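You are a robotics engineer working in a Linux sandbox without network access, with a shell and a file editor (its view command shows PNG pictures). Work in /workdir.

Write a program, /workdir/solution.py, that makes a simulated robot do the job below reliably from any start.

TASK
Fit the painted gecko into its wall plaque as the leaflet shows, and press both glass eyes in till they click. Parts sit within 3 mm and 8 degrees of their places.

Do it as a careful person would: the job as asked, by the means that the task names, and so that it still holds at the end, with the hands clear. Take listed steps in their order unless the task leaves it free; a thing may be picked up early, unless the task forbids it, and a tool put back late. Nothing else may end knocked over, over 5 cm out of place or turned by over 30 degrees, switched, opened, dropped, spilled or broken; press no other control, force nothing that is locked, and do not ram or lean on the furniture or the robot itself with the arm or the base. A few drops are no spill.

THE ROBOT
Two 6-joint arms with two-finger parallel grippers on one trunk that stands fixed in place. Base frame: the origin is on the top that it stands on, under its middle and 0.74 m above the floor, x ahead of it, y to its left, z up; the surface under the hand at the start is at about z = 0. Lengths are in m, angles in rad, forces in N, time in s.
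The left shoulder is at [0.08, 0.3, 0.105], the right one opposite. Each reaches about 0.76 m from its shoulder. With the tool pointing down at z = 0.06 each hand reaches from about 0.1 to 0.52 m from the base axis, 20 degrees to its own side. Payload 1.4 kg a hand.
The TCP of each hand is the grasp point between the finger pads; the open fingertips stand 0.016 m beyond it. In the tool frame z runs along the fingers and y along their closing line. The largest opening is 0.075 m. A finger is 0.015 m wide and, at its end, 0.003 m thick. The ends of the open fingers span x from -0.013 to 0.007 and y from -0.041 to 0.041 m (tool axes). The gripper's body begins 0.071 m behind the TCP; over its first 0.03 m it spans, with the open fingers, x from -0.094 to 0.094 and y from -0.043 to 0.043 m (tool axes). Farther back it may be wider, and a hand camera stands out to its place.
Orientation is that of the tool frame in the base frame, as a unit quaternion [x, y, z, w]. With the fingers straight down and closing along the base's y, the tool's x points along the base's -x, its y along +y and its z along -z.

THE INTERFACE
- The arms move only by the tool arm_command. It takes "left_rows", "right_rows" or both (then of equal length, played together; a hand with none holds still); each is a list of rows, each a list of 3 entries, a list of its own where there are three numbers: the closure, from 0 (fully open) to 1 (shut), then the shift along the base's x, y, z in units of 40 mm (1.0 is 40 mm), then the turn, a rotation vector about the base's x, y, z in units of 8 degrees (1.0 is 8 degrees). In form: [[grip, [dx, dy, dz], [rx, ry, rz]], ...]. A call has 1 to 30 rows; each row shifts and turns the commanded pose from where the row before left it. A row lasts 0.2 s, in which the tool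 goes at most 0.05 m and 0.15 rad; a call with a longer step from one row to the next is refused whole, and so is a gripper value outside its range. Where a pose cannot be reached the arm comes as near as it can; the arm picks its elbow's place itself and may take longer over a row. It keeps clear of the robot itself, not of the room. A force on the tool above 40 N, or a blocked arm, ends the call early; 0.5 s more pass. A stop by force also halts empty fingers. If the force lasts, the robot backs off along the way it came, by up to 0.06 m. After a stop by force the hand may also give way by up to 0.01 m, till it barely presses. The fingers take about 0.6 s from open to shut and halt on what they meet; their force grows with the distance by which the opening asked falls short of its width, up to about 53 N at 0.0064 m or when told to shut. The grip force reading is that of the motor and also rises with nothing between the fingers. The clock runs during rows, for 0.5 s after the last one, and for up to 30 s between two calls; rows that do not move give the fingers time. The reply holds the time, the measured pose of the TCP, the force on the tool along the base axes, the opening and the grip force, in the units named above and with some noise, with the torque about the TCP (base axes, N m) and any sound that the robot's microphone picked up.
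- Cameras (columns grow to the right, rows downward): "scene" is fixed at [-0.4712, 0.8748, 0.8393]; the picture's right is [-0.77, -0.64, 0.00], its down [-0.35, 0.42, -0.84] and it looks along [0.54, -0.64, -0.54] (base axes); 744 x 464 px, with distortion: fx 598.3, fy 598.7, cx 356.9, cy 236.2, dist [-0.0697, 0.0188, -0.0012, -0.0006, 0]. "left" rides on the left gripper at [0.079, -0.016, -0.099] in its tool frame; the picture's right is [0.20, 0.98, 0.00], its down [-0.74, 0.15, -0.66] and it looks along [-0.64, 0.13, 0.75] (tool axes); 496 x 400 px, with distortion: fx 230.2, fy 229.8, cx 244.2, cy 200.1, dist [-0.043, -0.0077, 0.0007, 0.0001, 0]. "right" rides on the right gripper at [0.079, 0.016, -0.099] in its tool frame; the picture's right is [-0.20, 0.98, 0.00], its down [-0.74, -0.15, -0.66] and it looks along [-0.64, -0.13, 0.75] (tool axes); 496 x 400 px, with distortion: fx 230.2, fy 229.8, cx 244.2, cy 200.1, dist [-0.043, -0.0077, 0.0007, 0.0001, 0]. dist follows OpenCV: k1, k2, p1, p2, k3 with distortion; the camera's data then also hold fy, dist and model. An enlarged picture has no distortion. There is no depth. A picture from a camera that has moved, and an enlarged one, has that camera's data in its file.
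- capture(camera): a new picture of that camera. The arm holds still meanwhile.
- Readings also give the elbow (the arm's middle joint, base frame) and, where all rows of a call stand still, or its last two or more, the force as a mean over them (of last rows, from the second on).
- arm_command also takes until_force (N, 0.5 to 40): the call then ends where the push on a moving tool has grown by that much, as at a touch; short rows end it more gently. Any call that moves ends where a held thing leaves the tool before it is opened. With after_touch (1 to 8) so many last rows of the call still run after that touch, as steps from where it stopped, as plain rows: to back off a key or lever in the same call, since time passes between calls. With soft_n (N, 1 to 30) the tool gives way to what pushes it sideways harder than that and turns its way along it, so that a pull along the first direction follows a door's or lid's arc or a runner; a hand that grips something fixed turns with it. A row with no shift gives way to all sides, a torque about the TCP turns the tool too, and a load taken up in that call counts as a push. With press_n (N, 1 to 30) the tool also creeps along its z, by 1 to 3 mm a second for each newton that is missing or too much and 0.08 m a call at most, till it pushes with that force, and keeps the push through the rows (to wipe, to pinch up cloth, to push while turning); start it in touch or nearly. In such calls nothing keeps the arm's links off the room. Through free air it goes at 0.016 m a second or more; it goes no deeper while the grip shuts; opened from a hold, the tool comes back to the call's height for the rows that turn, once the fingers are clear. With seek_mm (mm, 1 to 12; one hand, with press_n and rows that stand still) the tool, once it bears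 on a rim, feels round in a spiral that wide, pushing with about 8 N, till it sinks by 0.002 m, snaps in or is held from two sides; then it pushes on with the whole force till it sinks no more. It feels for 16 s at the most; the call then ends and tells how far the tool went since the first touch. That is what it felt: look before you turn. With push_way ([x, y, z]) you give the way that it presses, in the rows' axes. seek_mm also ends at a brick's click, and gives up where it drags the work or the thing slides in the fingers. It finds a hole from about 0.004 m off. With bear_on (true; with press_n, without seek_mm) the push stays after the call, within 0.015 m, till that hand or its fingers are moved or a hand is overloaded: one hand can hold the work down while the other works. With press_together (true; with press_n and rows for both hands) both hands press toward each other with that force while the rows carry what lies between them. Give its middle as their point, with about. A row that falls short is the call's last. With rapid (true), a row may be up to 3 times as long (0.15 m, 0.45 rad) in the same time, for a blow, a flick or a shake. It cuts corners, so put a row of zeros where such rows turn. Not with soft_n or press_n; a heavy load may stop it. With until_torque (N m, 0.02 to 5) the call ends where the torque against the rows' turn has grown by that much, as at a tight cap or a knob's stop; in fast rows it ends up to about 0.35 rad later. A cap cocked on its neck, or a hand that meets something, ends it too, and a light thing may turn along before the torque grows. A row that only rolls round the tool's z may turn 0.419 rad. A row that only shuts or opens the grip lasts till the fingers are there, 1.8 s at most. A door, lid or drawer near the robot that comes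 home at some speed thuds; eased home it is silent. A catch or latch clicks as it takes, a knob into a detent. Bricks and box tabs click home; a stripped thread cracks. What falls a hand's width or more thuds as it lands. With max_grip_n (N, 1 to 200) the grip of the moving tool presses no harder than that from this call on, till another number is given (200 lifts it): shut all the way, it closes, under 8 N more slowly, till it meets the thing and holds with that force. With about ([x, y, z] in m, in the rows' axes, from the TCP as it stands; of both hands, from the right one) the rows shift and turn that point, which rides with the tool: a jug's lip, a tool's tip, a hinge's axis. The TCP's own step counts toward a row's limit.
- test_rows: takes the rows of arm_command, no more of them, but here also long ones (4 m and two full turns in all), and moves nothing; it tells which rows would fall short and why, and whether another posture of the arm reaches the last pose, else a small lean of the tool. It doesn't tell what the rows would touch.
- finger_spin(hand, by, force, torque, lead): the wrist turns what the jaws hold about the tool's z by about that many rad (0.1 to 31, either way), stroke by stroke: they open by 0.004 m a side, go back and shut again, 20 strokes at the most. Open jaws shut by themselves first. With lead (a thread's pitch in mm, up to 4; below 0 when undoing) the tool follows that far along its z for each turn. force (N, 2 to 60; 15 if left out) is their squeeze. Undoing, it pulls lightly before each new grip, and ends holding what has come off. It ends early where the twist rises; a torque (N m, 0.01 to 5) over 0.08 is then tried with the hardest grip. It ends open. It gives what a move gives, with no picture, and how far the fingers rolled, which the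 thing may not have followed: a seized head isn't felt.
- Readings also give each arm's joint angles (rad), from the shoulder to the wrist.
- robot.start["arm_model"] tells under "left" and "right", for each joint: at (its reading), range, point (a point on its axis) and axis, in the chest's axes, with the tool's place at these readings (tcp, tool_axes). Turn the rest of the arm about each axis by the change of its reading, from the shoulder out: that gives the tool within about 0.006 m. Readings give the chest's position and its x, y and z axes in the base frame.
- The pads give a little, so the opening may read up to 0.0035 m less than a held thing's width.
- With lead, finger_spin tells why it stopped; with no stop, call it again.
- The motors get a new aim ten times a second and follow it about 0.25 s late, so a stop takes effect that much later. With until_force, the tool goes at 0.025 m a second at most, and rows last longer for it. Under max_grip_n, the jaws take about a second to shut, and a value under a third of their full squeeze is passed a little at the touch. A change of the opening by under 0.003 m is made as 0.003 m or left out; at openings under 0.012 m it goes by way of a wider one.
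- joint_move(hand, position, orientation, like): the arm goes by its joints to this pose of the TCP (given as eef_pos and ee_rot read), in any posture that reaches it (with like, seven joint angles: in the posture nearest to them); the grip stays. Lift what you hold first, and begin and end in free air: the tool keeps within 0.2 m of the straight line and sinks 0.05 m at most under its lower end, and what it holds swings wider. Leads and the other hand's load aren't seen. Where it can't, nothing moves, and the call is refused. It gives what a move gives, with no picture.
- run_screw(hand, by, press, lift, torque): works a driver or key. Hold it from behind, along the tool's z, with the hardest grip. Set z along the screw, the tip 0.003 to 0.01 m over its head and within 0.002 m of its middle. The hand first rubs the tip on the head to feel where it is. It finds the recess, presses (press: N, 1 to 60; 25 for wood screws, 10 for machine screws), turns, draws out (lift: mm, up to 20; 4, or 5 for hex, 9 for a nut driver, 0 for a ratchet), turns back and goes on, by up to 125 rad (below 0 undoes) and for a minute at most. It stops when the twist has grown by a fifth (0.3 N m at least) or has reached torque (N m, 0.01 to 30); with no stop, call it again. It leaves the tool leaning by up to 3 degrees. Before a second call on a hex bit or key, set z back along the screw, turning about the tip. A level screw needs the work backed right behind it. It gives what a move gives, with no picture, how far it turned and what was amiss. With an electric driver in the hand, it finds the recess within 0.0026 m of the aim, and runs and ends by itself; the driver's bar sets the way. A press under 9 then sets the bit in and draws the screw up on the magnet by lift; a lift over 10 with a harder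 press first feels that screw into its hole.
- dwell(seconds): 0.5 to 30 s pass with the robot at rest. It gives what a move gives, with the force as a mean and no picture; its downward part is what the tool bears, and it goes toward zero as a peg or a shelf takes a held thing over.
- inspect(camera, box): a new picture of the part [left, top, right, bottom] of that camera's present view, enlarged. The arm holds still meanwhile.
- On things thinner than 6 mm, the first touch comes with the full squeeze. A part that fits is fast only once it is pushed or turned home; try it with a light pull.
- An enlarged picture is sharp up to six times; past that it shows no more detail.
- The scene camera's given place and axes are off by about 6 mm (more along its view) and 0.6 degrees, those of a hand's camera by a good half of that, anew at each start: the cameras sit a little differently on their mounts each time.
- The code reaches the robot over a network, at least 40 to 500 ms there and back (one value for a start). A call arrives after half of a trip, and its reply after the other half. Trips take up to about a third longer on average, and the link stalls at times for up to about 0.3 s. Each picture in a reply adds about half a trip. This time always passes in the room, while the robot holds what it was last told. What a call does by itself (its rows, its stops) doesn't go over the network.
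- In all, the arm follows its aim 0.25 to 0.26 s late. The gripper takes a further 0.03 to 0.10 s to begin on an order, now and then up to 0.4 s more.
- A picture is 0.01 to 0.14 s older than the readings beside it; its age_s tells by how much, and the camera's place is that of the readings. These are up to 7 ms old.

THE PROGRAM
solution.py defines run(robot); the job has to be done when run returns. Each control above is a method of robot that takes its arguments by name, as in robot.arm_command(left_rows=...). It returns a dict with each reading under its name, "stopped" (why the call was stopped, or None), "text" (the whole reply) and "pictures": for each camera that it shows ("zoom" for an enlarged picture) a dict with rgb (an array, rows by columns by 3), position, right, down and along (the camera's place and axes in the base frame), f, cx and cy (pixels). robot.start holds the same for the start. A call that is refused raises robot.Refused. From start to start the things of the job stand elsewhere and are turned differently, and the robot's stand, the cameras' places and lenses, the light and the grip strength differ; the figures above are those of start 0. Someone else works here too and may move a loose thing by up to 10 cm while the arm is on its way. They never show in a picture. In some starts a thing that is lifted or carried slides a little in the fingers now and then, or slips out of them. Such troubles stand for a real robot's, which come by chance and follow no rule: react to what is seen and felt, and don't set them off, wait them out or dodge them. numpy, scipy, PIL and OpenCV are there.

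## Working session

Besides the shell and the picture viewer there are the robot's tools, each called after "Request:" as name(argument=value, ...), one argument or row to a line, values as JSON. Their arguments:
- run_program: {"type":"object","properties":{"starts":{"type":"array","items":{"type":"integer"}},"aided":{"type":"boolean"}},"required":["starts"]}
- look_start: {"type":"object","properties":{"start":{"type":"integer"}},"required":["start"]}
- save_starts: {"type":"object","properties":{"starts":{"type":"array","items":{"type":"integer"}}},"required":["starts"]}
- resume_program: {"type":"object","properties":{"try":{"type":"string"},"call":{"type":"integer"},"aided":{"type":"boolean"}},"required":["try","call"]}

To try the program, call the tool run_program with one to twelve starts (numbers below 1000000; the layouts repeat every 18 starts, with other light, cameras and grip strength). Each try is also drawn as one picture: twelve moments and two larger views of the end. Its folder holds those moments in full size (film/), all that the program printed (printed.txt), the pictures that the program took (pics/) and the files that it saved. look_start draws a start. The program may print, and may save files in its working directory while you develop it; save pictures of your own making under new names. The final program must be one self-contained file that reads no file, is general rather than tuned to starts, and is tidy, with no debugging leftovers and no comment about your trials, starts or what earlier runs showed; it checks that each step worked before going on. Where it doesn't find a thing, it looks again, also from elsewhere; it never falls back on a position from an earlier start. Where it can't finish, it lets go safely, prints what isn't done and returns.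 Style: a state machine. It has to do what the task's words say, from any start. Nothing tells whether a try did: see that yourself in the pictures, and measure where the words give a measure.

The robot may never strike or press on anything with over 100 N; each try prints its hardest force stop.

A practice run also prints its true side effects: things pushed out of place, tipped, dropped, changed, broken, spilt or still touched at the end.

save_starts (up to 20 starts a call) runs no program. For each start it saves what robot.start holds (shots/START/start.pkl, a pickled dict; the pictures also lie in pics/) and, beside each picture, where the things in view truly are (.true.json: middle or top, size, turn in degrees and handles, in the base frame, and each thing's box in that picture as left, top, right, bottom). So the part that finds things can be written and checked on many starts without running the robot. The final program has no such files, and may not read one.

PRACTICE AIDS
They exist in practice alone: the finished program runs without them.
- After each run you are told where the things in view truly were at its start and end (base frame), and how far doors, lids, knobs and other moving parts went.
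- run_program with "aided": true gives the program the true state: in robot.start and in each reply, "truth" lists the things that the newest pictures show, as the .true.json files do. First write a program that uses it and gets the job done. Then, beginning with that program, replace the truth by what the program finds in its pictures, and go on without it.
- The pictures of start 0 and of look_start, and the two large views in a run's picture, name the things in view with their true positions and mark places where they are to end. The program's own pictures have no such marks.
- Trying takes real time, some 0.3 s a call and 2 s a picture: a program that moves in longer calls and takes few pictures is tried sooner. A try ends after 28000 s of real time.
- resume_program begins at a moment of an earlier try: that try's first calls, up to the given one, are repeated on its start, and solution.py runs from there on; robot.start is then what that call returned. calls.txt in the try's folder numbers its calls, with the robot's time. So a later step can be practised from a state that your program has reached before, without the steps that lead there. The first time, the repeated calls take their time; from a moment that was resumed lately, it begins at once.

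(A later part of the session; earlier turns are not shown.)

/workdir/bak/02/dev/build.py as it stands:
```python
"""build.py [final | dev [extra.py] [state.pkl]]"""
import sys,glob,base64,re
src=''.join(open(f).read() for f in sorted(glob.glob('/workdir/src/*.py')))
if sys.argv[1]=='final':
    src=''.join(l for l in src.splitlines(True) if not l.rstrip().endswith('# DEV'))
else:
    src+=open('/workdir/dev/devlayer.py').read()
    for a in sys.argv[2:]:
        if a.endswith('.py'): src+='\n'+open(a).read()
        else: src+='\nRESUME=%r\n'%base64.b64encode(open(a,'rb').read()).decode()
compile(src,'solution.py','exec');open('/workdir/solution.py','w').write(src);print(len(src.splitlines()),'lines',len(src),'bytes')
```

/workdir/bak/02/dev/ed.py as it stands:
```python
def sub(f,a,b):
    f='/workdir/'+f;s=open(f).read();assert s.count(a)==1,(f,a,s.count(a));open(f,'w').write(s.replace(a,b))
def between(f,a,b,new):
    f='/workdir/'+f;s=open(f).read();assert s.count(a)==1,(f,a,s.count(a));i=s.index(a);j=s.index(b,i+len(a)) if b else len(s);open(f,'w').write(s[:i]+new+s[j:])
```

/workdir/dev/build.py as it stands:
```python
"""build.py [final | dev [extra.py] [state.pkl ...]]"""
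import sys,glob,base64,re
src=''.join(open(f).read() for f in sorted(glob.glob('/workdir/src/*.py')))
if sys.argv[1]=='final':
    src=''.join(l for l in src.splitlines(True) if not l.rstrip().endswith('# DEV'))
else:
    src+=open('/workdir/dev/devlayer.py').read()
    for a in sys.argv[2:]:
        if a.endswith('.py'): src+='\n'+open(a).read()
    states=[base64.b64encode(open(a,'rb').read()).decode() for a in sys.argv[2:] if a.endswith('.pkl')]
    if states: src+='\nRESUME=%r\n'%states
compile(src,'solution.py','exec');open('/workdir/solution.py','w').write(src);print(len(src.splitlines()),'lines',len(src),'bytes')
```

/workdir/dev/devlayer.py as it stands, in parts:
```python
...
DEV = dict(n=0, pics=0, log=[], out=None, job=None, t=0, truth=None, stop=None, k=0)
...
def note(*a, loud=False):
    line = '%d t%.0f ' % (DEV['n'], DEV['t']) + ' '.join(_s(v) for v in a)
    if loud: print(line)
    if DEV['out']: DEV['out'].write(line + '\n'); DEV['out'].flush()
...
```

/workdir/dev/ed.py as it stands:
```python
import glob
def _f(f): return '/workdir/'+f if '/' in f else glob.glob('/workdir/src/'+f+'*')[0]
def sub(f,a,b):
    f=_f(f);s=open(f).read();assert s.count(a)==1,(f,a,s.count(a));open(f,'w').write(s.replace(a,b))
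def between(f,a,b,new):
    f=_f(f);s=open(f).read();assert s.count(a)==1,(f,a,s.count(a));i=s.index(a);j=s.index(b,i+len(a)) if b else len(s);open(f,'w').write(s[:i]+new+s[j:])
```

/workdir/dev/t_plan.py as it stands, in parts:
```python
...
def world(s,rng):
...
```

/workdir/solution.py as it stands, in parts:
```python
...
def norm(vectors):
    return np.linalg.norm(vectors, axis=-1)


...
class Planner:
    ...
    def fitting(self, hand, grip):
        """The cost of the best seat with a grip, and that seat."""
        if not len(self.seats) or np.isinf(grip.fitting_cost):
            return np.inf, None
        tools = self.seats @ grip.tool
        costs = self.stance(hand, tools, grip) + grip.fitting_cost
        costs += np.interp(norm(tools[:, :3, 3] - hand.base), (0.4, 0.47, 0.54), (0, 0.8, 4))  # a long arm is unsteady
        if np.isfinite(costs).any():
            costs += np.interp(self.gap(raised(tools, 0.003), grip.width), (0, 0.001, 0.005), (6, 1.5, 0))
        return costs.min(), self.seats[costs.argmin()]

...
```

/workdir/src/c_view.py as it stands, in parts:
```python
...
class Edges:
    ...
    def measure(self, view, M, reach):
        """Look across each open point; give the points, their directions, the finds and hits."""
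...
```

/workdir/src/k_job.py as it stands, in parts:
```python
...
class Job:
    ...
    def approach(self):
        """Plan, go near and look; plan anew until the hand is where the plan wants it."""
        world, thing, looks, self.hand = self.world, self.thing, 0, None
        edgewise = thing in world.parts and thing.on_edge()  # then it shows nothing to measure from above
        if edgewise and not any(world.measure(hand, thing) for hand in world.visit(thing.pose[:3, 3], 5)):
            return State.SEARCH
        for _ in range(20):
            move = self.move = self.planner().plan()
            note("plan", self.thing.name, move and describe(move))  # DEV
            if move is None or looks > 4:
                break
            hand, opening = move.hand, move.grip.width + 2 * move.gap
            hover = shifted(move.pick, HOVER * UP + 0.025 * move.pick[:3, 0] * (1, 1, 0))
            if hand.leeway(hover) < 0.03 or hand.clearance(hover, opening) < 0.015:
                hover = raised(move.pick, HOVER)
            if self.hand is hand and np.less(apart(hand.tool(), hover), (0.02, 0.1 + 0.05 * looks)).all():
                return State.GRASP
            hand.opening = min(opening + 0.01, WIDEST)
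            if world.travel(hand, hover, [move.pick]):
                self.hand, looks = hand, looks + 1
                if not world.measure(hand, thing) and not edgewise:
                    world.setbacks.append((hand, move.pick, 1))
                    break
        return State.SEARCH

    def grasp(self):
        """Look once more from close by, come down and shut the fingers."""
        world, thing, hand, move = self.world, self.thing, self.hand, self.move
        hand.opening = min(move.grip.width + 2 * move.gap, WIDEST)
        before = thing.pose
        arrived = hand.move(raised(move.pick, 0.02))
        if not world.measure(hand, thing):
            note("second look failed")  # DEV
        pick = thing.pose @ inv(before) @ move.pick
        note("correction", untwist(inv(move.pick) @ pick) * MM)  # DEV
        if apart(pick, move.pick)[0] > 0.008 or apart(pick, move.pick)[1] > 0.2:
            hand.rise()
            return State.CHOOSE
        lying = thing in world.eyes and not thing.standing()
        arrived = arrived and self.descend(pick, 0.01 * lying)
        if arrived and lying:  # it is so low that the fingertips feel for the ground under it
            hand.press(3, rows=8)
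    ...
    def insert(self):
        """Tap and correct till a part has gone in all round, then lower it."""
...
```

```bash
cd /workdir; grep -v "# DEV" src/a_geom.py | head -50; grep -v "# DEV" src/h_room.py; grep -v "# DEV" src/j_world.py
```

```text
"""Fit the painted gecko into its wall plaque and press both glass eyes in."""

import copy
import itertools
import re
from collections import Counter
from dataclasses import dataclass
from enum import Enum, auto
from functools import cached_property

import cv2
import numpy as np
from scipy import ndimage
from scipy.optimize import least_squares
from scipy.spatial import KDTree
from scipy.spatial.transform import Rotation


# --------------------------------------------------------------------------------------
# Poses are 4 x 4 matrices, or stacks of them
# --------------------------------------------------------------------------------------

UP = np.array([0.0, 0.0, 1.0])
DOWN = np.diag([-1.0, 1.0, -1.0])  # the tool's axes with the fingers straight down
DEG = np.pi / 180


def pose(rotation=np.eye(3), position=(0, 0, 0)):
    stack = np.broadcast_shapes(np.shape(rotation)[:-2], np.shape(position)[:-1])
    result = np.zeros(stack + (4, 4))
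    result[..., :3, :3], result[..., :3, 3], result[..., 3, 3] = rotation, position, 1
    return result


def rot(vector):
    return cv2.Rodrigues(np.asarray(vector, float))[0]


def rot_about(axis, angle):
    i, j = (axis + 1) % 3, (axis + 2) % 3
    result = np.zeros(np.shape(angle) + (3, 3))
    result[..., axis, axis] = 1
    result[..., i, i] = result[..., j, j] = np.cos(angle)
    result[..., j, i], result[..., i, j] = np.sin(angle), -np.sin(angle)
    return result


def rot_x(angle):
    return rot_about(0, angle)



# --------------------------------------------------------------------------------------
# The room above the table, and ways through it
# --------------------------------------------------------------------------------------

MAP_CORNER, MAP_SIZE, MAP_CELL = np.array([-0.3, -0.95]), np.array([1200, 1900]), 0.001
HOVER = 0.045  # how far over a thing's place a hand arrives and leaves


class Terrain:
    """Maps of heights: the ground, and what is on it, exactly and with a safety margin."""

    def __init__(self, world, without=None):
        self.exact = np.zeros(MAP_SIZE[::-1], np.float32)
        for board in world.boards:
            self.block(board, BOARD_OUTLINE, BOARD)
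        if world.plaque.pose is not None:
            self.block(world.plaque.pose, PLAQUE_OUTLINE, 2 * HALF)
            self.block(world.plaque.pose, RECESS, BOARD)
        self.ground = self.exact.copy()
        for point in world.holders:
            self.block(pose(position=point), HOLDER_RADIUS * circle(16), HOLDER_TOP)
        for point in world.suspects:
            self.block(pose(position=point), 0.03 * circle(16), 0.035)
        for thing in world.things():
            rides_along = without is world.head and thing in world.eyes and thing.seat is not None
            if thing is not without and thing.pose is not None and not rides_along:
                cloud = apply(thing.pose, thing.cloud)
                np.maximum.at(self.exact, self.cells(cloud), cloud[:, 2])
        if world.leaflet is not None:
            for z in np.arange(0, LEAFLET_HEIGHT, 0.005):
                depth = LEAFLET_DEPTH - z * LEAFLET_LEAN
                outline = rectangle(depth, LEAFLET_WIDTH + 0.02) + (LEAFLET_DEPTH - depth / 2, 0)
                self.block(world.leaflet, outline, z + 0.005)
        self.wide = cv2.dilate(self.exact, np.ones((23, 23), np.uint8))
        self.exact = cv2.dilate(self.exact, np.ones((3, 3), np.uint8))

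    def block(self, T, outline, height):
        corners = (apply(T, at_height(outline, 0))[:, :2] - MAP_CORNER) / MAP_CELL
        cv2.fillPoly(self.exact, [np.rint(corners).astype(np.int32)], float(height))

    @staticmethod
    def cells(points):
        index = np.clip((points[..., :2] - MAP_CORNER) / MAP_CELL + 0.5, 0, MAP_SIZE - 1).astype(np.int32)
        return index[..., 1], index[..., 0]

    def headroom(self, heights, tools, points):
        """How far points that ride with the tool stay over a map, for each of the tool's poses."""
        placed = apply(tools, points)
        return (placed[..., 2] - heights[self.cells(placed)]).min(-1)

    def routes(self, hand, goal):
        """Yield lists of joint angles to sweep through so that hand and load keep clear."""
        points = np.r_[finger_points(hand.width())[::3], HOUSING, hand.load()]
        start, shares = hand.joints(), np.linspace(0, 1, 50)

        def clear(first, last):
            tools = hand.true_pose(np.linspace(first, last, len(shares)))
            for room in (self.headroom(self.wide, tools, points), hand.clearance(tools, hand.opening)):
                needed = np.full(len(shares), 0.015)
                if first is start:
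                    needed = np.minimum(needed, room[0] - 0.002 + 0.05 * shares)
                if last is goal:
                    needed = np.minimum(needed, room[-1] - 0.002 + 0.05 * shares[::-1])
                if (room < needed).any():
                    return False
            return True

        if clear(start, goal):
            yield [goal]
        random = np.random.default_rng(0)
        vias = np.linspace(start, goal, 300) + random.normal(0, 1, (300, 6)) * random.uniform(0.05, 0.5, (300, 1))
        vias = vias[hand.leeway(hand.true_pose(vias)) > 0.03]
        vias = vias[((vias > JOINT_LOW) & (vias < JOINT_HIGH)).all(1)]
        vias = vias[np.argsort(norm(vias - (start + goal) / 2))]
        outward = [via for via in vias if clear(start, via)]
        inward = [via for via in vias if clear(via, goal)]
        while outward and inward:
            pairs = sorted(itertools.product(outward[:25], inward[:25]), key=lambda pair: norm(pair[0] - pair[1]))
            yield from itertools.islice(([first, last, goal] for first, last in pairs if clear(first, last)), 1)
            outward, inward = outward[10:], inward[10:]

    def viewpoints(self, hand, point, distance, room=0.02):
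        """The tool's poses from which its camera sees a point aslant, over the fingers."""
        axes = (yaws(24)[:, None, :3, :3] @ DOWN @ rot_y(np.array([0, -12, -24, -36]) * DEG)).reshape(-1, 3, 3)
        spot = hand.mount[:3, 3] + distance * unit(np.array([-0.47, 0, 1]))
        tools = pose(axes, point - axes @ spot)
        points = np.r_[finger_points(WIDEST)[::3], HOUSING]
        margins = at_height(room * circle(8), 0)[:, None]
        clear = self.headroom(self.wide, shifted(tools, margins), points).min(0) > room
        return tools[clear & (hand.leeway(tools) > 0.06) & (hand.clearance(tools, WIDEST) > 0.015)]


def spread_out(hand, tools, count):
    """Of the tool's poses the nearest to the present one, then those that differ most."""
    joints = hand.joints_for(tools)
    chosen = [norm(joints - hand.joints()).argmin()] if len(tools) else []
    while len(chosen) < min(count, len(tools)):
        chosen.append(norm(joints[:, None] - joints[chosen]).min(1).argmax())
    return list(tools[chosen])


# --------------------------------------------------------------------------------------
# What is known about the table, and how it is found out
# --------------------------------------------------------------------------------------

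LEVELS = np.array([0, BOARD, 2 * HALF, BOARD + 2 * HALF])  # that something can lie on
LOOKING_PLACES = [(0.3, 0.3), (0.18, 0.15), (0.45, 0.2), (0.5, 0.42), (0.25, 0.48), (0.42, 0.03)]  # y outward


class World:
    def __init__(self, link):
        self.hands = [Hand(link, "left"), Hand(link, "right")]
        self.scene = Scene(link, self.hands)
        self.parts = [Part(name) for name in SHAPES]
        self.head = self.parts[1]
        self.eyes = [Eye(self.head), Eye(self.head)]
        self.plaque = Plaque(self.parts)
        self.calibration = None
        self.leaflet, self.boards = None, []
        self.holders = []  # the places on a board where eyes can stand
        self.bearing = None  # the tool's pose and the plaque's at the last close look at the plaque
        self.suspects = []  # where there is paint, but no part was recognised
        self.setbacks = []  # hands and poses of the tool that did not work, and the cost of trying again
        self.overviews = []  # the wide pictures from before anything was moved

    def things(self):
        return self.parts + self.eyes

    # Getting about

    def go(self, hand, tool, beyond=()):
        """Bring a hand to a pose in free air, provided that it could go on to the poses beyond."""
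        routes = Terrain(self, without=hand.held).routes(hand, hand.joints_for(tool))
        onward = [hand.joints_for(T) for T in beyond]
        route = next((route for route in itertools.islice(routes, 4) if hand.may_sweep(route + onward)), None)
        if route is None:
            self.setbacks += [(hand, T, 50) for T in beyond]
            return False
        if not hand.sweep(route):
            self.setbacks += [(hand, T, 3) for T in beyond]
            hand.rise(0.02)
            return False
        return True

    def park(self, hand):
        for _ in range(3):
            if apart(hand.tool(), hand.parking)[0] < 0.04 or self.go(hand, hand.parking):
                return True
            hand.rise(0.03)
        return False

    def travel(self, hand, tool, beyond=()):
        """Go to a pose with the other hand out of the way."""
        return all(self.park(other) for other in self.hands if other is not hand) and self.go(hand, tool, beyond)

    def visit(self, point, count, distance=0.2, hands=None):
        """Go to viewpoints round a point, one after the other, and yield the hand at each."""
        terrain = Terrain(self)
        for hand in hands or sorted(self.hands, key=lambda hand: norm(hand.tool()[:3, 3] - point)):
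            tools = terrain.viewpoints(hand, point, distance)
            tools = tools if len(tools) else terrain.viewpoints(hand, point, distance + 0.08)
            for tool in spread_out(hand, tools, count + 4):
                if count and self.travel(hand, tool):
                    count -= 1
                    yield hand

    # Looking

    def look(self, camera, points=None, margin=0.02, at=None):
        """A picture in which the known things are marked, but for the one looked at."""
        view = camera.look(points, margin)
        for thing in self.things():
            if thing is not at and thing.pose is not None and all(thing is not hand.held for hand in self.hands):
                thing.hide(view, view.hidden if thing in self.eyes else view.others, inv(view.pose) @ thing.pose)
        return view

    def without_leaflet(self, view):
        """Mask the leaflet, for the parts that are printed on it."""
        if self.leaflet is not None:
            view.hidden = view.hidden | leaflet_mask(view, self.leaflet, 0.03)
        return view

    def within_reach(self, point):
        return point[0] > 0.03 and min(norm(point - hand.base) for hand in self.hands) < 0.68

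    def find_furniture(self):
        for view in self.overviews:
            view.camera.locate(view)
        leaflet = find_leaflet(self.overviews)
        self.leaflet = self.leaflet if leaflet is None else leaflet
        self.boards = find_boards(self.overviews, self.leaflet) or self.boards

    def find_plaque(self, view):
        """The plaque's fit in a picture of the whole table, wherever it lies."""
        fit = None
        if self.plaque.pose is not None:
            fit = self.plaque.follow(view, inv(view.pose) @ self.plaque.pose, 0.02, (0.03,) * 3 + (0.06,) * 3)
        return fit or self.plaque.recognise(view)

    def place_plaque(self, T):
        """Take a new pose for the plaque, and carry along what is fitted."""
        self.plaque.pose = flat_pose(*T[:2, 3], HALF, yaw_of(T))
        for part in self.plaque.seated():
            part.pose = self.plaque.pose @ part.seat

    def sight_part(self, part, view, fit):
        T = view.pose @ fit.M
        if view.camera is self.scene:
            level = 0.013 if tilt_of(T) < 45 * DEG else 0.015
            T[:3, 3] = view.on_level(view.shows(T[:3, 3]), level)
        elif tilt_of(T) < 2 * DEG and not self.in_the_way(part):
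            level = Terrain(self).ground[Terrain.cells(T[:3, 3])] + HALF
            if abs(T[2, 3] - level) < 0.005:
                self.calibration.add(view, fit.M, flat_pose(*T[:2, 3], level, yaw_of(T)))
                T = view.pose @ fit.M
        part.pose = levelled(T) if tilt_of(T) < 3 * DEG else T
        self.suspects = [point for point in self.suspects if norm(point - T[:3, 3]) > part.radius + 0.02]

    def sight_eye(self, eye, view, fit):
        """A picture tells the way to an eye better than its distance: use other views and its height."""
        T, origin = view.pose @ fit.M, view.pose[:3, 3]
        middle = apply(T, EYE_MIDDLE)
        ray = unit(middle - origin)
        along = np.outer(ray, ray)
        scatter = (np.eye(3) - along) * view.camera.accuracy ** 2 + along * (0.03 * norm(middle - origin)) ** 2
        eye.sightings = [(point, other) for point, other in eye.sightings[-3:]
                         if (point - middle) @ np.linalg.solve(scatter + other, point - middle) < 20]
        eye.sightings.append((middle, scatter))
        weight = sum(ray @ np.linalg.solve(other, ray) for _, other in eye.sightings)
        distance = sum(ray @ np.linalg.solve(other, point - origin) for point, other in eye.sightings) / weight
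        standing = tilt_of(T) < 45 * DEG
        levels = np.array([HOLDER_TOP, LEVELS[-1]]) if standing else LEVELS
        misses = levels + (EYE_MIDDLE[2] if standing else EYE_RADIUS) - (origin + distance * ray)[2]
        variance = ray[2] ** 2 / weight + 0.0008 ** 2
        spots = origin + np.outer(distance + misses * ray[2] / weight / variance, ray)
        terrain = Terrain(self, without=eye)
        ground = terrain.exact[terrain.cells(spots)]
        odds = misses ** 2 / variance + 5 * (abs(np.maximum(ground, HOLDER_TOP * standing) - levels) > 0.003)
        if standing or tilt_of(T) > UPENDED:
            axes = np.eye(3) if standing else DOWN
        else:
            axes = rot_z(np.arctan2(-T[1, 2], -T[0, 2])) @ Eye.resting[:3, :3]
        eye.pose = pose(axes, spots[odds.argmin()] - axes @ EYE_MIDDLE)
        prop = terrain.wide[terrain.cells(eye.pose[:3, 3])] > levels[odds.argmin()] + 0.003
        eye.propped = prop and (eye.propped or view.camera is not self.scene and tilt_of(T) > PROPPED)
        if standing and odds.argmin() == 0:
            self.holders = [eye.pose[:3, 3]]
            for board in self.boards:  # the holders are a pair, one on each side of a board's middle
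                spot = apply(inv(board), eye.pose[:3, 3])
                if (abs(spot[:2]) < BOARD_OUTLINE.max(0)).all():
                    self.holders.append(apply(board, spot * (-1, 1, 1)))
        for socket in self.free_sockets() if standing and self.head.seat is not None else ():
            if norm((apply(self.head.pose, socket) - eye.pose[:3, 3])[:2]) < 0.004:
                eye.sit_in(socket)

    def measure(self, hand, thing):
        """Look closely where a thing is thought to be. False if it is not there."""
        view = self.look(hand, apply(thing.pose, thing.corners), 0.02, at=thing)
        fit = thing.follow(view, inv(view.pose) @ thing.pose)
        if fit:
            (self.sight_eye if isinstance(thing, Eye) else self.sight_part)(thing, view, fit)
        return fit is not None

    def scan(self, camera):
        """Take a wide picture, and enlarge what in it may be a part or an eye not yet known there."""
        overview = self.look(camera)
        wide = self.without_leaflet(copy.copy(overview))
        for patch in green_patches(wide):
            middle = patch.mean(0)
            if not self.within_reach(middle):
                continue
            view = self.without_leaflet(camera.look(patch, 0.025))
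            dots, explained = painted_dots(view), False
            for part in self.parts:
                fit = part.recognise(view, dots) if part.seat is None else None
                if fit:
                    self.sight_part(part, view, fit)
                    explained |= norm(part.pose[:3, 3] - middle) < part.radius
            if not explained and all(norm(point - middle) > 0.03 for point in self.suspects):
                self.suspects.append(middle)
        for point in [point for point in amber_spots(wide) if self.within_reach(point)][:5]:
            eye = next((eye for eye in self.eyes if eye.pose is None and eye.seat is None), None)
            if eye is None or self.eye_near(point, 0.02):
                continue
            view = self.without_leaflet(camera.look(point[None], 0.03))
            fit = eye.recognise(view, point)
            if fit and not self.eye_near(view.on_level(view.pixels(apply(fit.M, EYE_MIDDLE)), 0.015), 0.02):
                self.sight_eye(eye, view, fit)
        if all(part.pose is not None for part in self.parts):
            self.suspects = []
        return overview

    def eye_near(self, point, distance):
        return any(eye.pose is not None and norm((eye.pose[:3, 3] - point)[:2]) < distance for eye in self.eyes)

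    def outlooks(self, last):
        """Yield cameras at ever more places: round a thing's last place, then all over the table."""
        if last is not None:
            yield from self.visit(last, 2, 0.24)
        for hand in self.hands:
            self.park(hand)
        yield self.scene
        for point in list(self.suspects):
            yield from self.visit(point, 4)
        for count in (1, 3):
            for (x, y), hand in itertools.product(LOOKING_PLACES, self.hands):
                yield from self.visit(np.array([x, y * hand.side, 0]), count, 0.26, [hand])

    def search(self, thing):
        """Scan till a thing that is not where it was thought to be is found."""
        last = None if thing.pose is None else thing.pose[:3, 3] * (1, 1, 0)
        thing.pose = thing.seat = None
        for camera in self.outlooks(last):
            self.scan(camera)
            if thing.pose is not None:
                return True
        return False

    def search_plaque(self):
        for camera in self.outlooks(None if self.plaque.pose is None else self.plaque.pose[:3, 3]):
            view = camera.look()
            fit = self.find_plaque(view)
            if fit:
                T = view.pose @ fit.M
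                self.place_plaque(pose(T[:3, :3], view.on_level(view.shows(T[:3, 3]), HALF)))
                return True
        return False

    def measure_plaque(self, hand, view):
        """The plaque's pose as a hand's enlarged picture shows it, or else as a wide one does."""
        fit = None
        if self.bearing and np.less(apart(self.bearing[0], hand.tool()), (0.06, 0.15)).all():
            fit = self.plaque.track(view, inv(view.pose) @ self.bearing[1])
        fit = fit or self.plaque.follow(view, inv(view.pose) @ self.plaque.pose)
        if fit is None:
            view = hand.look()
            fit = self.find_plaque(view)
        if fit is None:
            return None
        self.bearing = hand.tool(), view.pose @ fit.M
        self.place_plaque(view.pose @ fit.M)
        return view.pose @ fit.M

    def measure_held(self, hand, margin, *places):
        """Take a picture round what a hand holds and its places; measure how it lies in the fingers."""
        poses = np.array([hand.tool() @ hand.hold, *places])
        view = self.look(hand, apply(poses, hand.held.corners).reshape(-1, 3), margin)
        fit = hand.held.follow_held(view, inv(hand.mount) @ hand.hold)
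        if fit:
            hand.hold = hand.mount @ fit.M
        hand.held.pose = hand.tool() @ hand.hold
        hand.held.hide(view, view.hidden, inv(hand.mount) @ hand.hold)
        return view

    def check_part(self, hand, part):
        """Measure whether a part lies in its place. False if the picture does not tell."""
        view = self.look(hand, apply(part.pose, part.corners), 0.035, at=part)
        fit = part.follow(view, inv(view.pose) @ part.pose)
        if fit is None:
            return False
        part.seat = None
        self.sight_part(part, view, fit)
        if apart(part.pose, self.plaque.pose @ part.place)[0] > 0.03:
            return True
        part.hide(view, view.others, fit.M)
        plaque = self.measure_plaque(hand, view)
        if plaque is None:
            return False
        seat, lens = inv(plaque) @ view.pose @ fit.M, (inv(plaque) @ view.pose)[:3, 3]
        stretch = (BOARD - lens[2]) / (seat[2, 3] - lens[2]) - 1  # a picture tells the distance least well
        seat = shifted(seat, stretch * (seat[:3, 3] - lens))
        offset = inv(part.place) @ seat
        if abs(stretch) < 0.025 and norm(offset[:3, 3]) < 0.002 and np.ptp(apply(offset, part.sole)[:, 2]) < 0.004:
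            part.seat = flat_pose(*seat[:2, 3], BOARD, yaw_of(seat))
            self.place_plaque(plaque)
        return True

    def check_eye(self, hand, eye):
        """Measure how deep an eye is in its socket. False if the picture does not show it there."""
        view = self.look(hand, apply(eye.pose, eye.corners), 0.03, at=eye)
        bare = view.hidden.copy()
        eye.hide(view, view.hidden, inv(view.pose) @ eye.pose)
        head = self.head.follow(view, inv(view.pose) @ self.head.pose)
        if head is None:
            return False
        view.hidden = bare
        socket = head.M @ pose(position=(*eye.seat[:2, 3], HALF))
        fit = eye.follow_seated(view, socket)
        if fit is None:
            return False
        offset = inv(socket) @ fit.M
        eye.seat[2, 3] = HALF + offset[2, 3]
        return True

    def check(self, thing, hand):
        """Measure how a thing sits; a fault takes a second view to confirm. Give the hand that saw it, or None."""
        check, witness = self.check_eye if thing in self.eyes else self.check_part, None
        for hand in itertools.chain([hand], self.visit(thing.pose[:3, 3], 3, 0.18)):
            if check(hand, thing):
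                if witness or thing.seat is not None:
                    return hand
                witness = hand
        return witness

    def in_the_way(self, thing):
        """Whether a loose thing lies on the plaque's recess."""
        return thing.pose is not None and thing.seat is None and (
            depth_inside(RECESS, apply(inv(self.plaque.pose) @ thing.pose, thing.corners)[:, :2]).max() > -0.006)

    def free_sockets(self):
        taken = [eye.seat[:2, 3] for eye in self.eyes if eye.seat is not None]
        return SOCKETS[[all(norm(socket[:2] - spot) > 0.005 for spot in taken) for socket in SOCKETS]]
```

```bash
cd /workdir; cat > /tmp/e1.py <<'E'
import sys; sys.path.insert(0,'dev')
from ed import *
sub('k_job','''        if not world.measure(hand, thing):
            note("second look failed")  # DEV
''','''        world.measure(hand, thing)
''')
E
python3 /tmp/e1.py; python3 dev/build.py final && python3 dev/lint.py; sed -n 50,171p src/a_geom.py | grep -v "# DEV"; grep -v "# DEV" src/c_view.py
```

```text
2523 lines 124597 bytes
long 1655 119
unused ['__init__', 'align', 'approach', 'calibrate', 'carry', 'choose', 'give_up', 'grasp', 'insert', 'prepare', 'regain', 'release', 'retreat', 'set_down', 'survey', 'verify']
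undefined top cant


def rot_y(angle):
    return rot_about(1, angle)


def rot_z(angle):
    return rot_about(2, angle)


def rotvec(T):
    return Rotation.from_matrix(T[..., :3, :3]).as_rotvec()


def inv(T):
    back = np.swapaxes(T[..., :3, :3], -1, -2)
    return pose(back, -(back @ T[..., :3, 3:])[..., 0])


def apply(T, points):
    """Points moved by one pose, or a list of points moved by each of a stack of poses."""
    origin = T[:3, 3] if T.ndim == 2 else T[..., None, :3, 3]
    return np.asarray(points) @ np.swapaxes(T[..., :3, :3], -1, -2) + origin


def twist(x):
    """The pose that a shift x[:3] and a rotation vector x[3:] make."""
    return pose(rot(x[3:6]), x[:3])


def untwist(T):
    return np.concatenate([T[..., :3, 3], rotvec(T)], -1)


def shifted(T, shift):
    return pose(T[..., :3, :3], T[..., :3, 3] + shift)


def raised(T, height):
    return shifted(T, height * UP)


def flat_pose(x, y, z, yaw):
    return pose(rot_z(yaw), (x, y, z))


def levelled(T):
    return pose(rot_z(yaw_of(T)), T[:3, 3])


def yaw_of(T):
    return np.arctan2(T[..., 1, 0] - T[..., 0, 1], T[..., 0, 0] + T[..., 1, 1])


def tilt_of(T):
    return np.arccos(np.clip(T[..., 2, 2], -1, 1))


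def apart(A, B):
    """The distance and the angle between two poses."""
    return norm(A[:3, 3] - B[:3, 3]), norm(rotvec(inv(A) @ B))


def norm(vectors):
    return np.linalg.norm(vectors, axis=-1)


def unit(vectors):
    return vectors / (norm(vectors)[..., None] + 1e-12)


def swing(start, end):
    """The smallest rotation that turns one unit vector onto another."""
    axis = np.cross(start, end)
    return rot(unit(axis) * np.arctan2(norm(axis), np.dot(start, end)))


def at_height(points, z):
    return np.c_[points, np.full(len(points), z)]


def grid(*axes):
    return np.array(list(itertools.product(*axes)), float)


CUBE = grid(*[(-1, 1)] * 3)


def circle(count):
    angles = np.arange(count) * 2 * np.pi / count
    return np.c_[np.cos(angles), np.sin(angles)]


def rectangle(length, width):
    return np.array([[1, 1], [-1, 1], [-1, -1], [1, -1]]) * (length / 2, width / 2)


def along_outline(polygon, spacing):
    """Evenly spread points on a counter-clockwise polygon, and their outward normals."""
    sides = np.roll(polygon, -1, 0) - polygon
    ends = np.cumsum(norm(sides))
    stations = np.arange(spacing / 2, ends[-1], spacing)
    side = np.searchsorted(ends, stations)
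    tangents = unit(sides[side])
    points = polygon[side] + sides[side] - tangents * (ends[side] - stations)[:, None]
    return points, np.c_[tangents[:, 1], -tangents[:, 0]]


def depth_inside(polygon, points):
    """How far points lie inside a polygon; below zero outside."""
    contour = polygon.astype(np.float32)
    return np.array([cv2.pointPolygonTest(contour, (float(x), float(y)), True) for x, y in points])


def filled(polygon, spacing):
    """A grid of points that covers a polygon."""
    points = grid(*map(np.arange, polygon.min(0), polygon.max(0), (spacing, spacing)))
    return points[depth_inside(polygon, points) >= 0]


def yaws(count):
    return pose(rot_z(np.arange(count) * 2 * np.pi / count))


# --------------------------------------------------------------------------------------
# Pictures, and fitting known edges to them
# --------------------------------------------------------------------------------------

def blur(image, sigma):
    return cv2.GaussianBlur(image, (0, 0), sigma)


class View:
    """One picture with its lens and the camera's pose in the base frame."""

    def __init__(self, picture):
        self.rgb = picture["rgb"].astype(np.float32)
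        self.size = np.array(self.rgb.shape[1::-1])
        self.focal = np.array([picture["f"], picture.get("fy", picture["f"])])
        self.centre = np.array([picture["cx"], picture["cy"]])
        self.dist = np.array(picture.get("dist", np.zeros(5)), float)
        u, _, v = np.linalg.svd(np.c_[picture["right"], picture["down"], picture["along"]])
        self.pose = pose(u @ v, picture["position"])
        self.hidden = np.zeros(self.rgb.shape[:2], np.uint8)  # where the robot or the leaflet is
        self.others = np.zeros_like(self.hidden)  # where the things are that are not looked for
        red, green, blue = np.moveaxis(blur(self.rgb, 0.6), 2, 0)
        self.red = red
        self.leaf, self.warm = green - red, red - blue
        self.green = (green - np.maximum(red, blue)) / (red + green + blue + 40)
        self.amber = (red - blue) / (red + blue + 30)
        self.glow = (red - blue) / (red + blue + 180)  # amber, and bright as well

    def pixels(self, points):
        """Where points in the camera's frame show."""
        depth = np.maximum(points[..., 2], 1e-3)
        x, y = points[..., 0] / depth, points[..., 1] / depth
        if self.dist.any():
            k1, k2, p1, p2, k3 = self.dist
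            r = np.minimum(x * x + y * y, 3.0)
            x, y = (x * k + 2 * p1 * x * y + p2 * (r + 2 * x * x),
                    y * k + 2 * p2 * x * y + p1 * (r + 2 * y * y))
        return np.clip(np.stack([x, y], -1) * self.focal + self.centre, -9000, 9000)

    def shows(self, points):
        """Where points in the base frame show."""
        return self.pixels(apply(inv(self.pose), points))

    @staticmethod
    def faces(M):
        """Whether a pose in the camera's frame is before the lens."""
        return M[2, 3] > 0.3 * norm(M[:3, 3])

    def rays(self, pixels):
        """Unit directions in the camera's frame through pixels."""
        pixels = np.asarray(pixels, float)
        ideal = (pixels.reshape(-1, 1, 2) - self.centre) / self.focal
        ideal = cv2.undistortPoints(ideal, np.eye(3), self.dist)[:, 0]
        return unit(at_height(ideal, 1.0)).reshape(pixels.shape[:-1] + (3,))

    def on_level(self, pixels, z):
        """The points at a height in the base frame that pixels show."""
        rays = self.rays(pixels) @ self.pose[:3, :3].T
        run = (z - self.pose[2, 3]) / np.minimum(rays[..., 2], -1e-3)
        return self.pose[:3, 3] + rays * run[..., None]

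    @staticmethod
    def sample(image, pixels):
        flat = pixels.reshape(-1, 2)
        values = ndimage.map_coordinates(image, flat.T[::-1], order=1, mode="nearest")
        return values.reshape(pixels.shape[:-1])

    def open_at(self, pixels, hidden=None, border=2):
        """Which pixels lie in the picture with nothing known in front of them."""
        hidden = self.hidden if hidden is None else hidden
        inside = ((pixels >= border) & (pixels <= self.size - 1 - border)).all(-1)
        index = np.clip(np.rint(pixels).astype(int), 0, self.size - 1)
        return inside & (hidden[index[..., 1], index[..., 0]] == 0)

    def fill_hull(self, mask, points):
        points = points[points[:, 2] > 0.01]
        if len(points) < 3:
            return
        hull = cv2.convexHull(self.pixels(points).astype(np.float32))
        cv2.fillConvexPoly(mask, np.rint(hull).astype(np.int32), 1)

    def fill_prism(self, mask, M, outline, bottom, top):
        """Draw an upright prism that has the pose M in the camera's frame."""
        if M[2, 3] < 0.5 * norm(M[:3, 3]):
            return
        low, high = (np.rint(self.pixels(apply(M, at_height(outline, z)))).astype(np.int32)
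                     for z in (bottom, top))
        cv2.fillPoly(mask, [high], 1)
        for wall in np.stack([low, np.roll(low, -1, 0), np.roll(high, -1, 0), high], 1):
            cv2.fillConvexPoly(mask, wall, 1)


class Edges:
    """Points on a thing's edges: across each, along its normal, a channel rises."""

    def __init__(self, points, tangents, normals, channel, contrast, sigma, hidden=None):
        self.points, self.tangents, self.normals = points, tangents, normals
        self.channel, self.contrast, self.sigma, self.hidden = channel, contrast, sigma, hidden

    def measure(self, view, M, reach):
        """Look across each open point; give the points, their directions, the finds and hits."""
        seen = apply(M, self.points)
        here = view.pixels(seen)
        along = unit(view.pixels(apply(M, self.points + 1e-4 * self.tangents)) - here)
        across = np.c_[along[:, 1], -along[:, 0]]
        step = view.pixels(apply(M, self.points + 1e-4 * self.normals)) - here
        across *= np.sign((across * step).sum(1))[:, None]
        keep = (seen[:, 2] > 0.02) & view.open_at(here, self.hidden)
        keep &= view.open_at(here + 2 * across, self.hidden)
        keep &= view.open_at(here - 2 * across, self.hidden)
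        if not keep.any():
            return self.points[keep], across[keep], here[keep], np.zeros(0, bool)
        here, across = here[keep], across[keep]
        span = np.clip(reach * view.focal[0] / seen[keep, 2], 1.5, 40)
        offsets = np.arange(-np.ceil(span.max()) - 3, np.ceil(span.max()) + 3.1, 0.5)
        line = here[:, None] + offsets[:, None] * across[:, None]
        profile = view.sample(self.channel, line)
        rise = ndimage.gaussian_filter1d(profile, 1.6, axis=1, order=1, mode="nearest") * 6
        nearness = np.where(abs(offsets) <= span[:, None], 1 - 0.5 * (offsets / span[:, None]) ** 2, 0)
        peaks = (rise >= np.roll(rise, 1, 1)) & (rise > np.roll(rise, -1, 1))
        merit = rise * nearness * peaks * view.open_at(line, self.hidden)
        best = np.clip(merit.argmax(1), 1, len(offsets) - 2)
        rows = np.arange(len(best))
        before, peak, after = (rise[rows, best + k] for k in (-1, 0, 1))
        fraction = np.clip(0.5 * (after - before) / (2 * peak - before - after + 1e-9), -1, 1)
        found = here + (offsets[best] + 0.5 * fraction)[:, None] * across
        return self.points[keep], across, found, (merit[rows, best] > 0) & (peak > self.contrast)


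class Fit:
    """A thing's pose in the camera's frame, its weight, and how well each kind of edge agrees."""

    def __init__(self, M, information, counts, shares):
        self.M, self.information, self.counts, self.shares = M, information, counts, shares
        self.count = int(sum(counts))
        self.share = np.dot(counts, shares) / max(self.count, 1)


def fit_edges(view, edges_at, M, reaches, prior, spread):
    """Refine the pose M on the edges that edges_at(M) lists, held loosely to a prior pose."""
    stiffness = np.diag(1 / np.asarray(spread, float) ** 2) if np.ndim(spread) == 1 else spread
    for reach in reaches:
        groups = edges_at(M)
        measured = [group.measure(view, M, reach) for group in groups]
        points, across, found, hits = (np.concatenate(column) for column in zip(*measured))
        kinds = np.concatenate([np.full(len(m[0]), i) for i, m in enumerate(measured)])
        sigma = np.array([group.sigma for group in groups])[kinds]
        if hits.sum() < 6:
            return Fit(M, np.zeros((6, 6)), [0] * len(groups), [0] * len(groups))
        for softness in (1.0, 0.6, 0.4, 0.4):
            seen = apply(M, points)
            scale = view.focal[0] / seen[:, 2]
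            error = ((view.pixels(seen) - found) * across).sum(1)
            slope = np.c_[across, -(across * seen[:, :2]).sum(1) / seen[:, 2]] * scale[:, None]
            slope = slope @ M[:3, :3]
            jacobian = np.c_[slope, np.cross(points, slope)]
            cutoff = np.maximum(1.6 * softness * reach * scale, 3 * sigma)
            weight = hits * np.maximum(1 - (error / cutoff) ** 2, 0) ** 2 / sigma ** 2
            information = (jacobian.T * weight) @ jacobian
            pull = (jacobian.T * weight) @ error + stiffness @ untwist(inv(prior) @ M)
            M = M @ twist(-np.linalg.solve(information + stiffness, pull))
    agrees = hits & (abs(error) < np.maximum(0.0005 * scale, 0.8))
    counts = [(kinds == i).sum() for i in range(len(groups))]
    shares = [agrees[kinds == i].sum() / max(count, 1) for i, count in enumerate(counts)]
    return Fit(M, information, counts, shares)


def score_poses(view, image, poses, probes, weights):
    """For many poses in the camera's frame, the weighted sum of an image at a thing's probes."""
    padded = np.pad(np.where(view.hidden > 0, 0, image), 1).astype(np.float32)
    scores = []
    for chunk in np.array_split(poses.astype(np.float32), 1 + len(poses) * len(probes) // 500000):
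        seen = probes.astype(np.float32) @ chunk[:, :3, :3].transpose(0, 2, 1) + chunk[:, None, :3, 3]
        index = np.clip(view.pixels(seen) + 1.5, 0, view.size + 1).astype(np.int32)
        scores.append(padded[index[..., 1], index[..., 0]] @ weights)
    return np.concatenate(scores)


def slid_poses(M, reach, step, turns=(0.0,), axes=None):
    """The pose M shifted over a grid and turned, within its own level or that of given axes."""
    axes = M[:3, :3] if axes is None else axes
    run = np.arange(-round(reach / step), round(reach / step) + 1) * step
    shifts = at_height(np.stack(np.meshgrid(run, run), -1).reshape(-1, 2), 0) @ axes.T
    poses = np.array([pose(rot(axes[:, 2] * turn) @ M[:3, :3], M[:3, 3]) for turn in turns])
    poses = np.repeat(poses[:, None], len(shifts), 1)
    poses[:, :, :3, 3] += shifts
    return poses.reshape(-1, 4, 4)
```

```bash
cd /workdir; sed -n 1655p solution.py; cat > /tmp/e1.py <<'E'
import sys; sys.path.insert(0,'dev')
from ed import *
sub('i_plan','''        costs += np.interp(norm(tools[:, :3, 3] - hand.base), (0.4, 0.47, 0.54), (0, 0.8, 4))  # a long arm is unsteady
''','''        stretch = norm(tools[:, :3, 3] - hand.base)  # a long arm is unsteady
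        costs += np.interp(stretch, (0.4, 0.47, 0.54), (0, 0.8, 4))
''')
E
python3 /tmp/e1.py; python3 dev/build.py final && python3 dev/lint.py; mkdir -p bak/08; cp src/*.py bak/08/; cp solution.py bak/08/solution_final.py
```

```text
        costs += np.interp(norm(tools[:, :3, 3] - hand.base), (0.4, 0.47, 0.54), (0, 0.8, 4))  # a long arm is unsteady
2524 lines 124623 bytes
unused ['__init__', 'align', 'approach', 'calibrate', 'carry', 'choose', 'give_up', 'grasp', 'insert', 'prepare', 'regain', 'release', 'retreat', 'set_down', 'survey', 'verify']
undefined top cant
```

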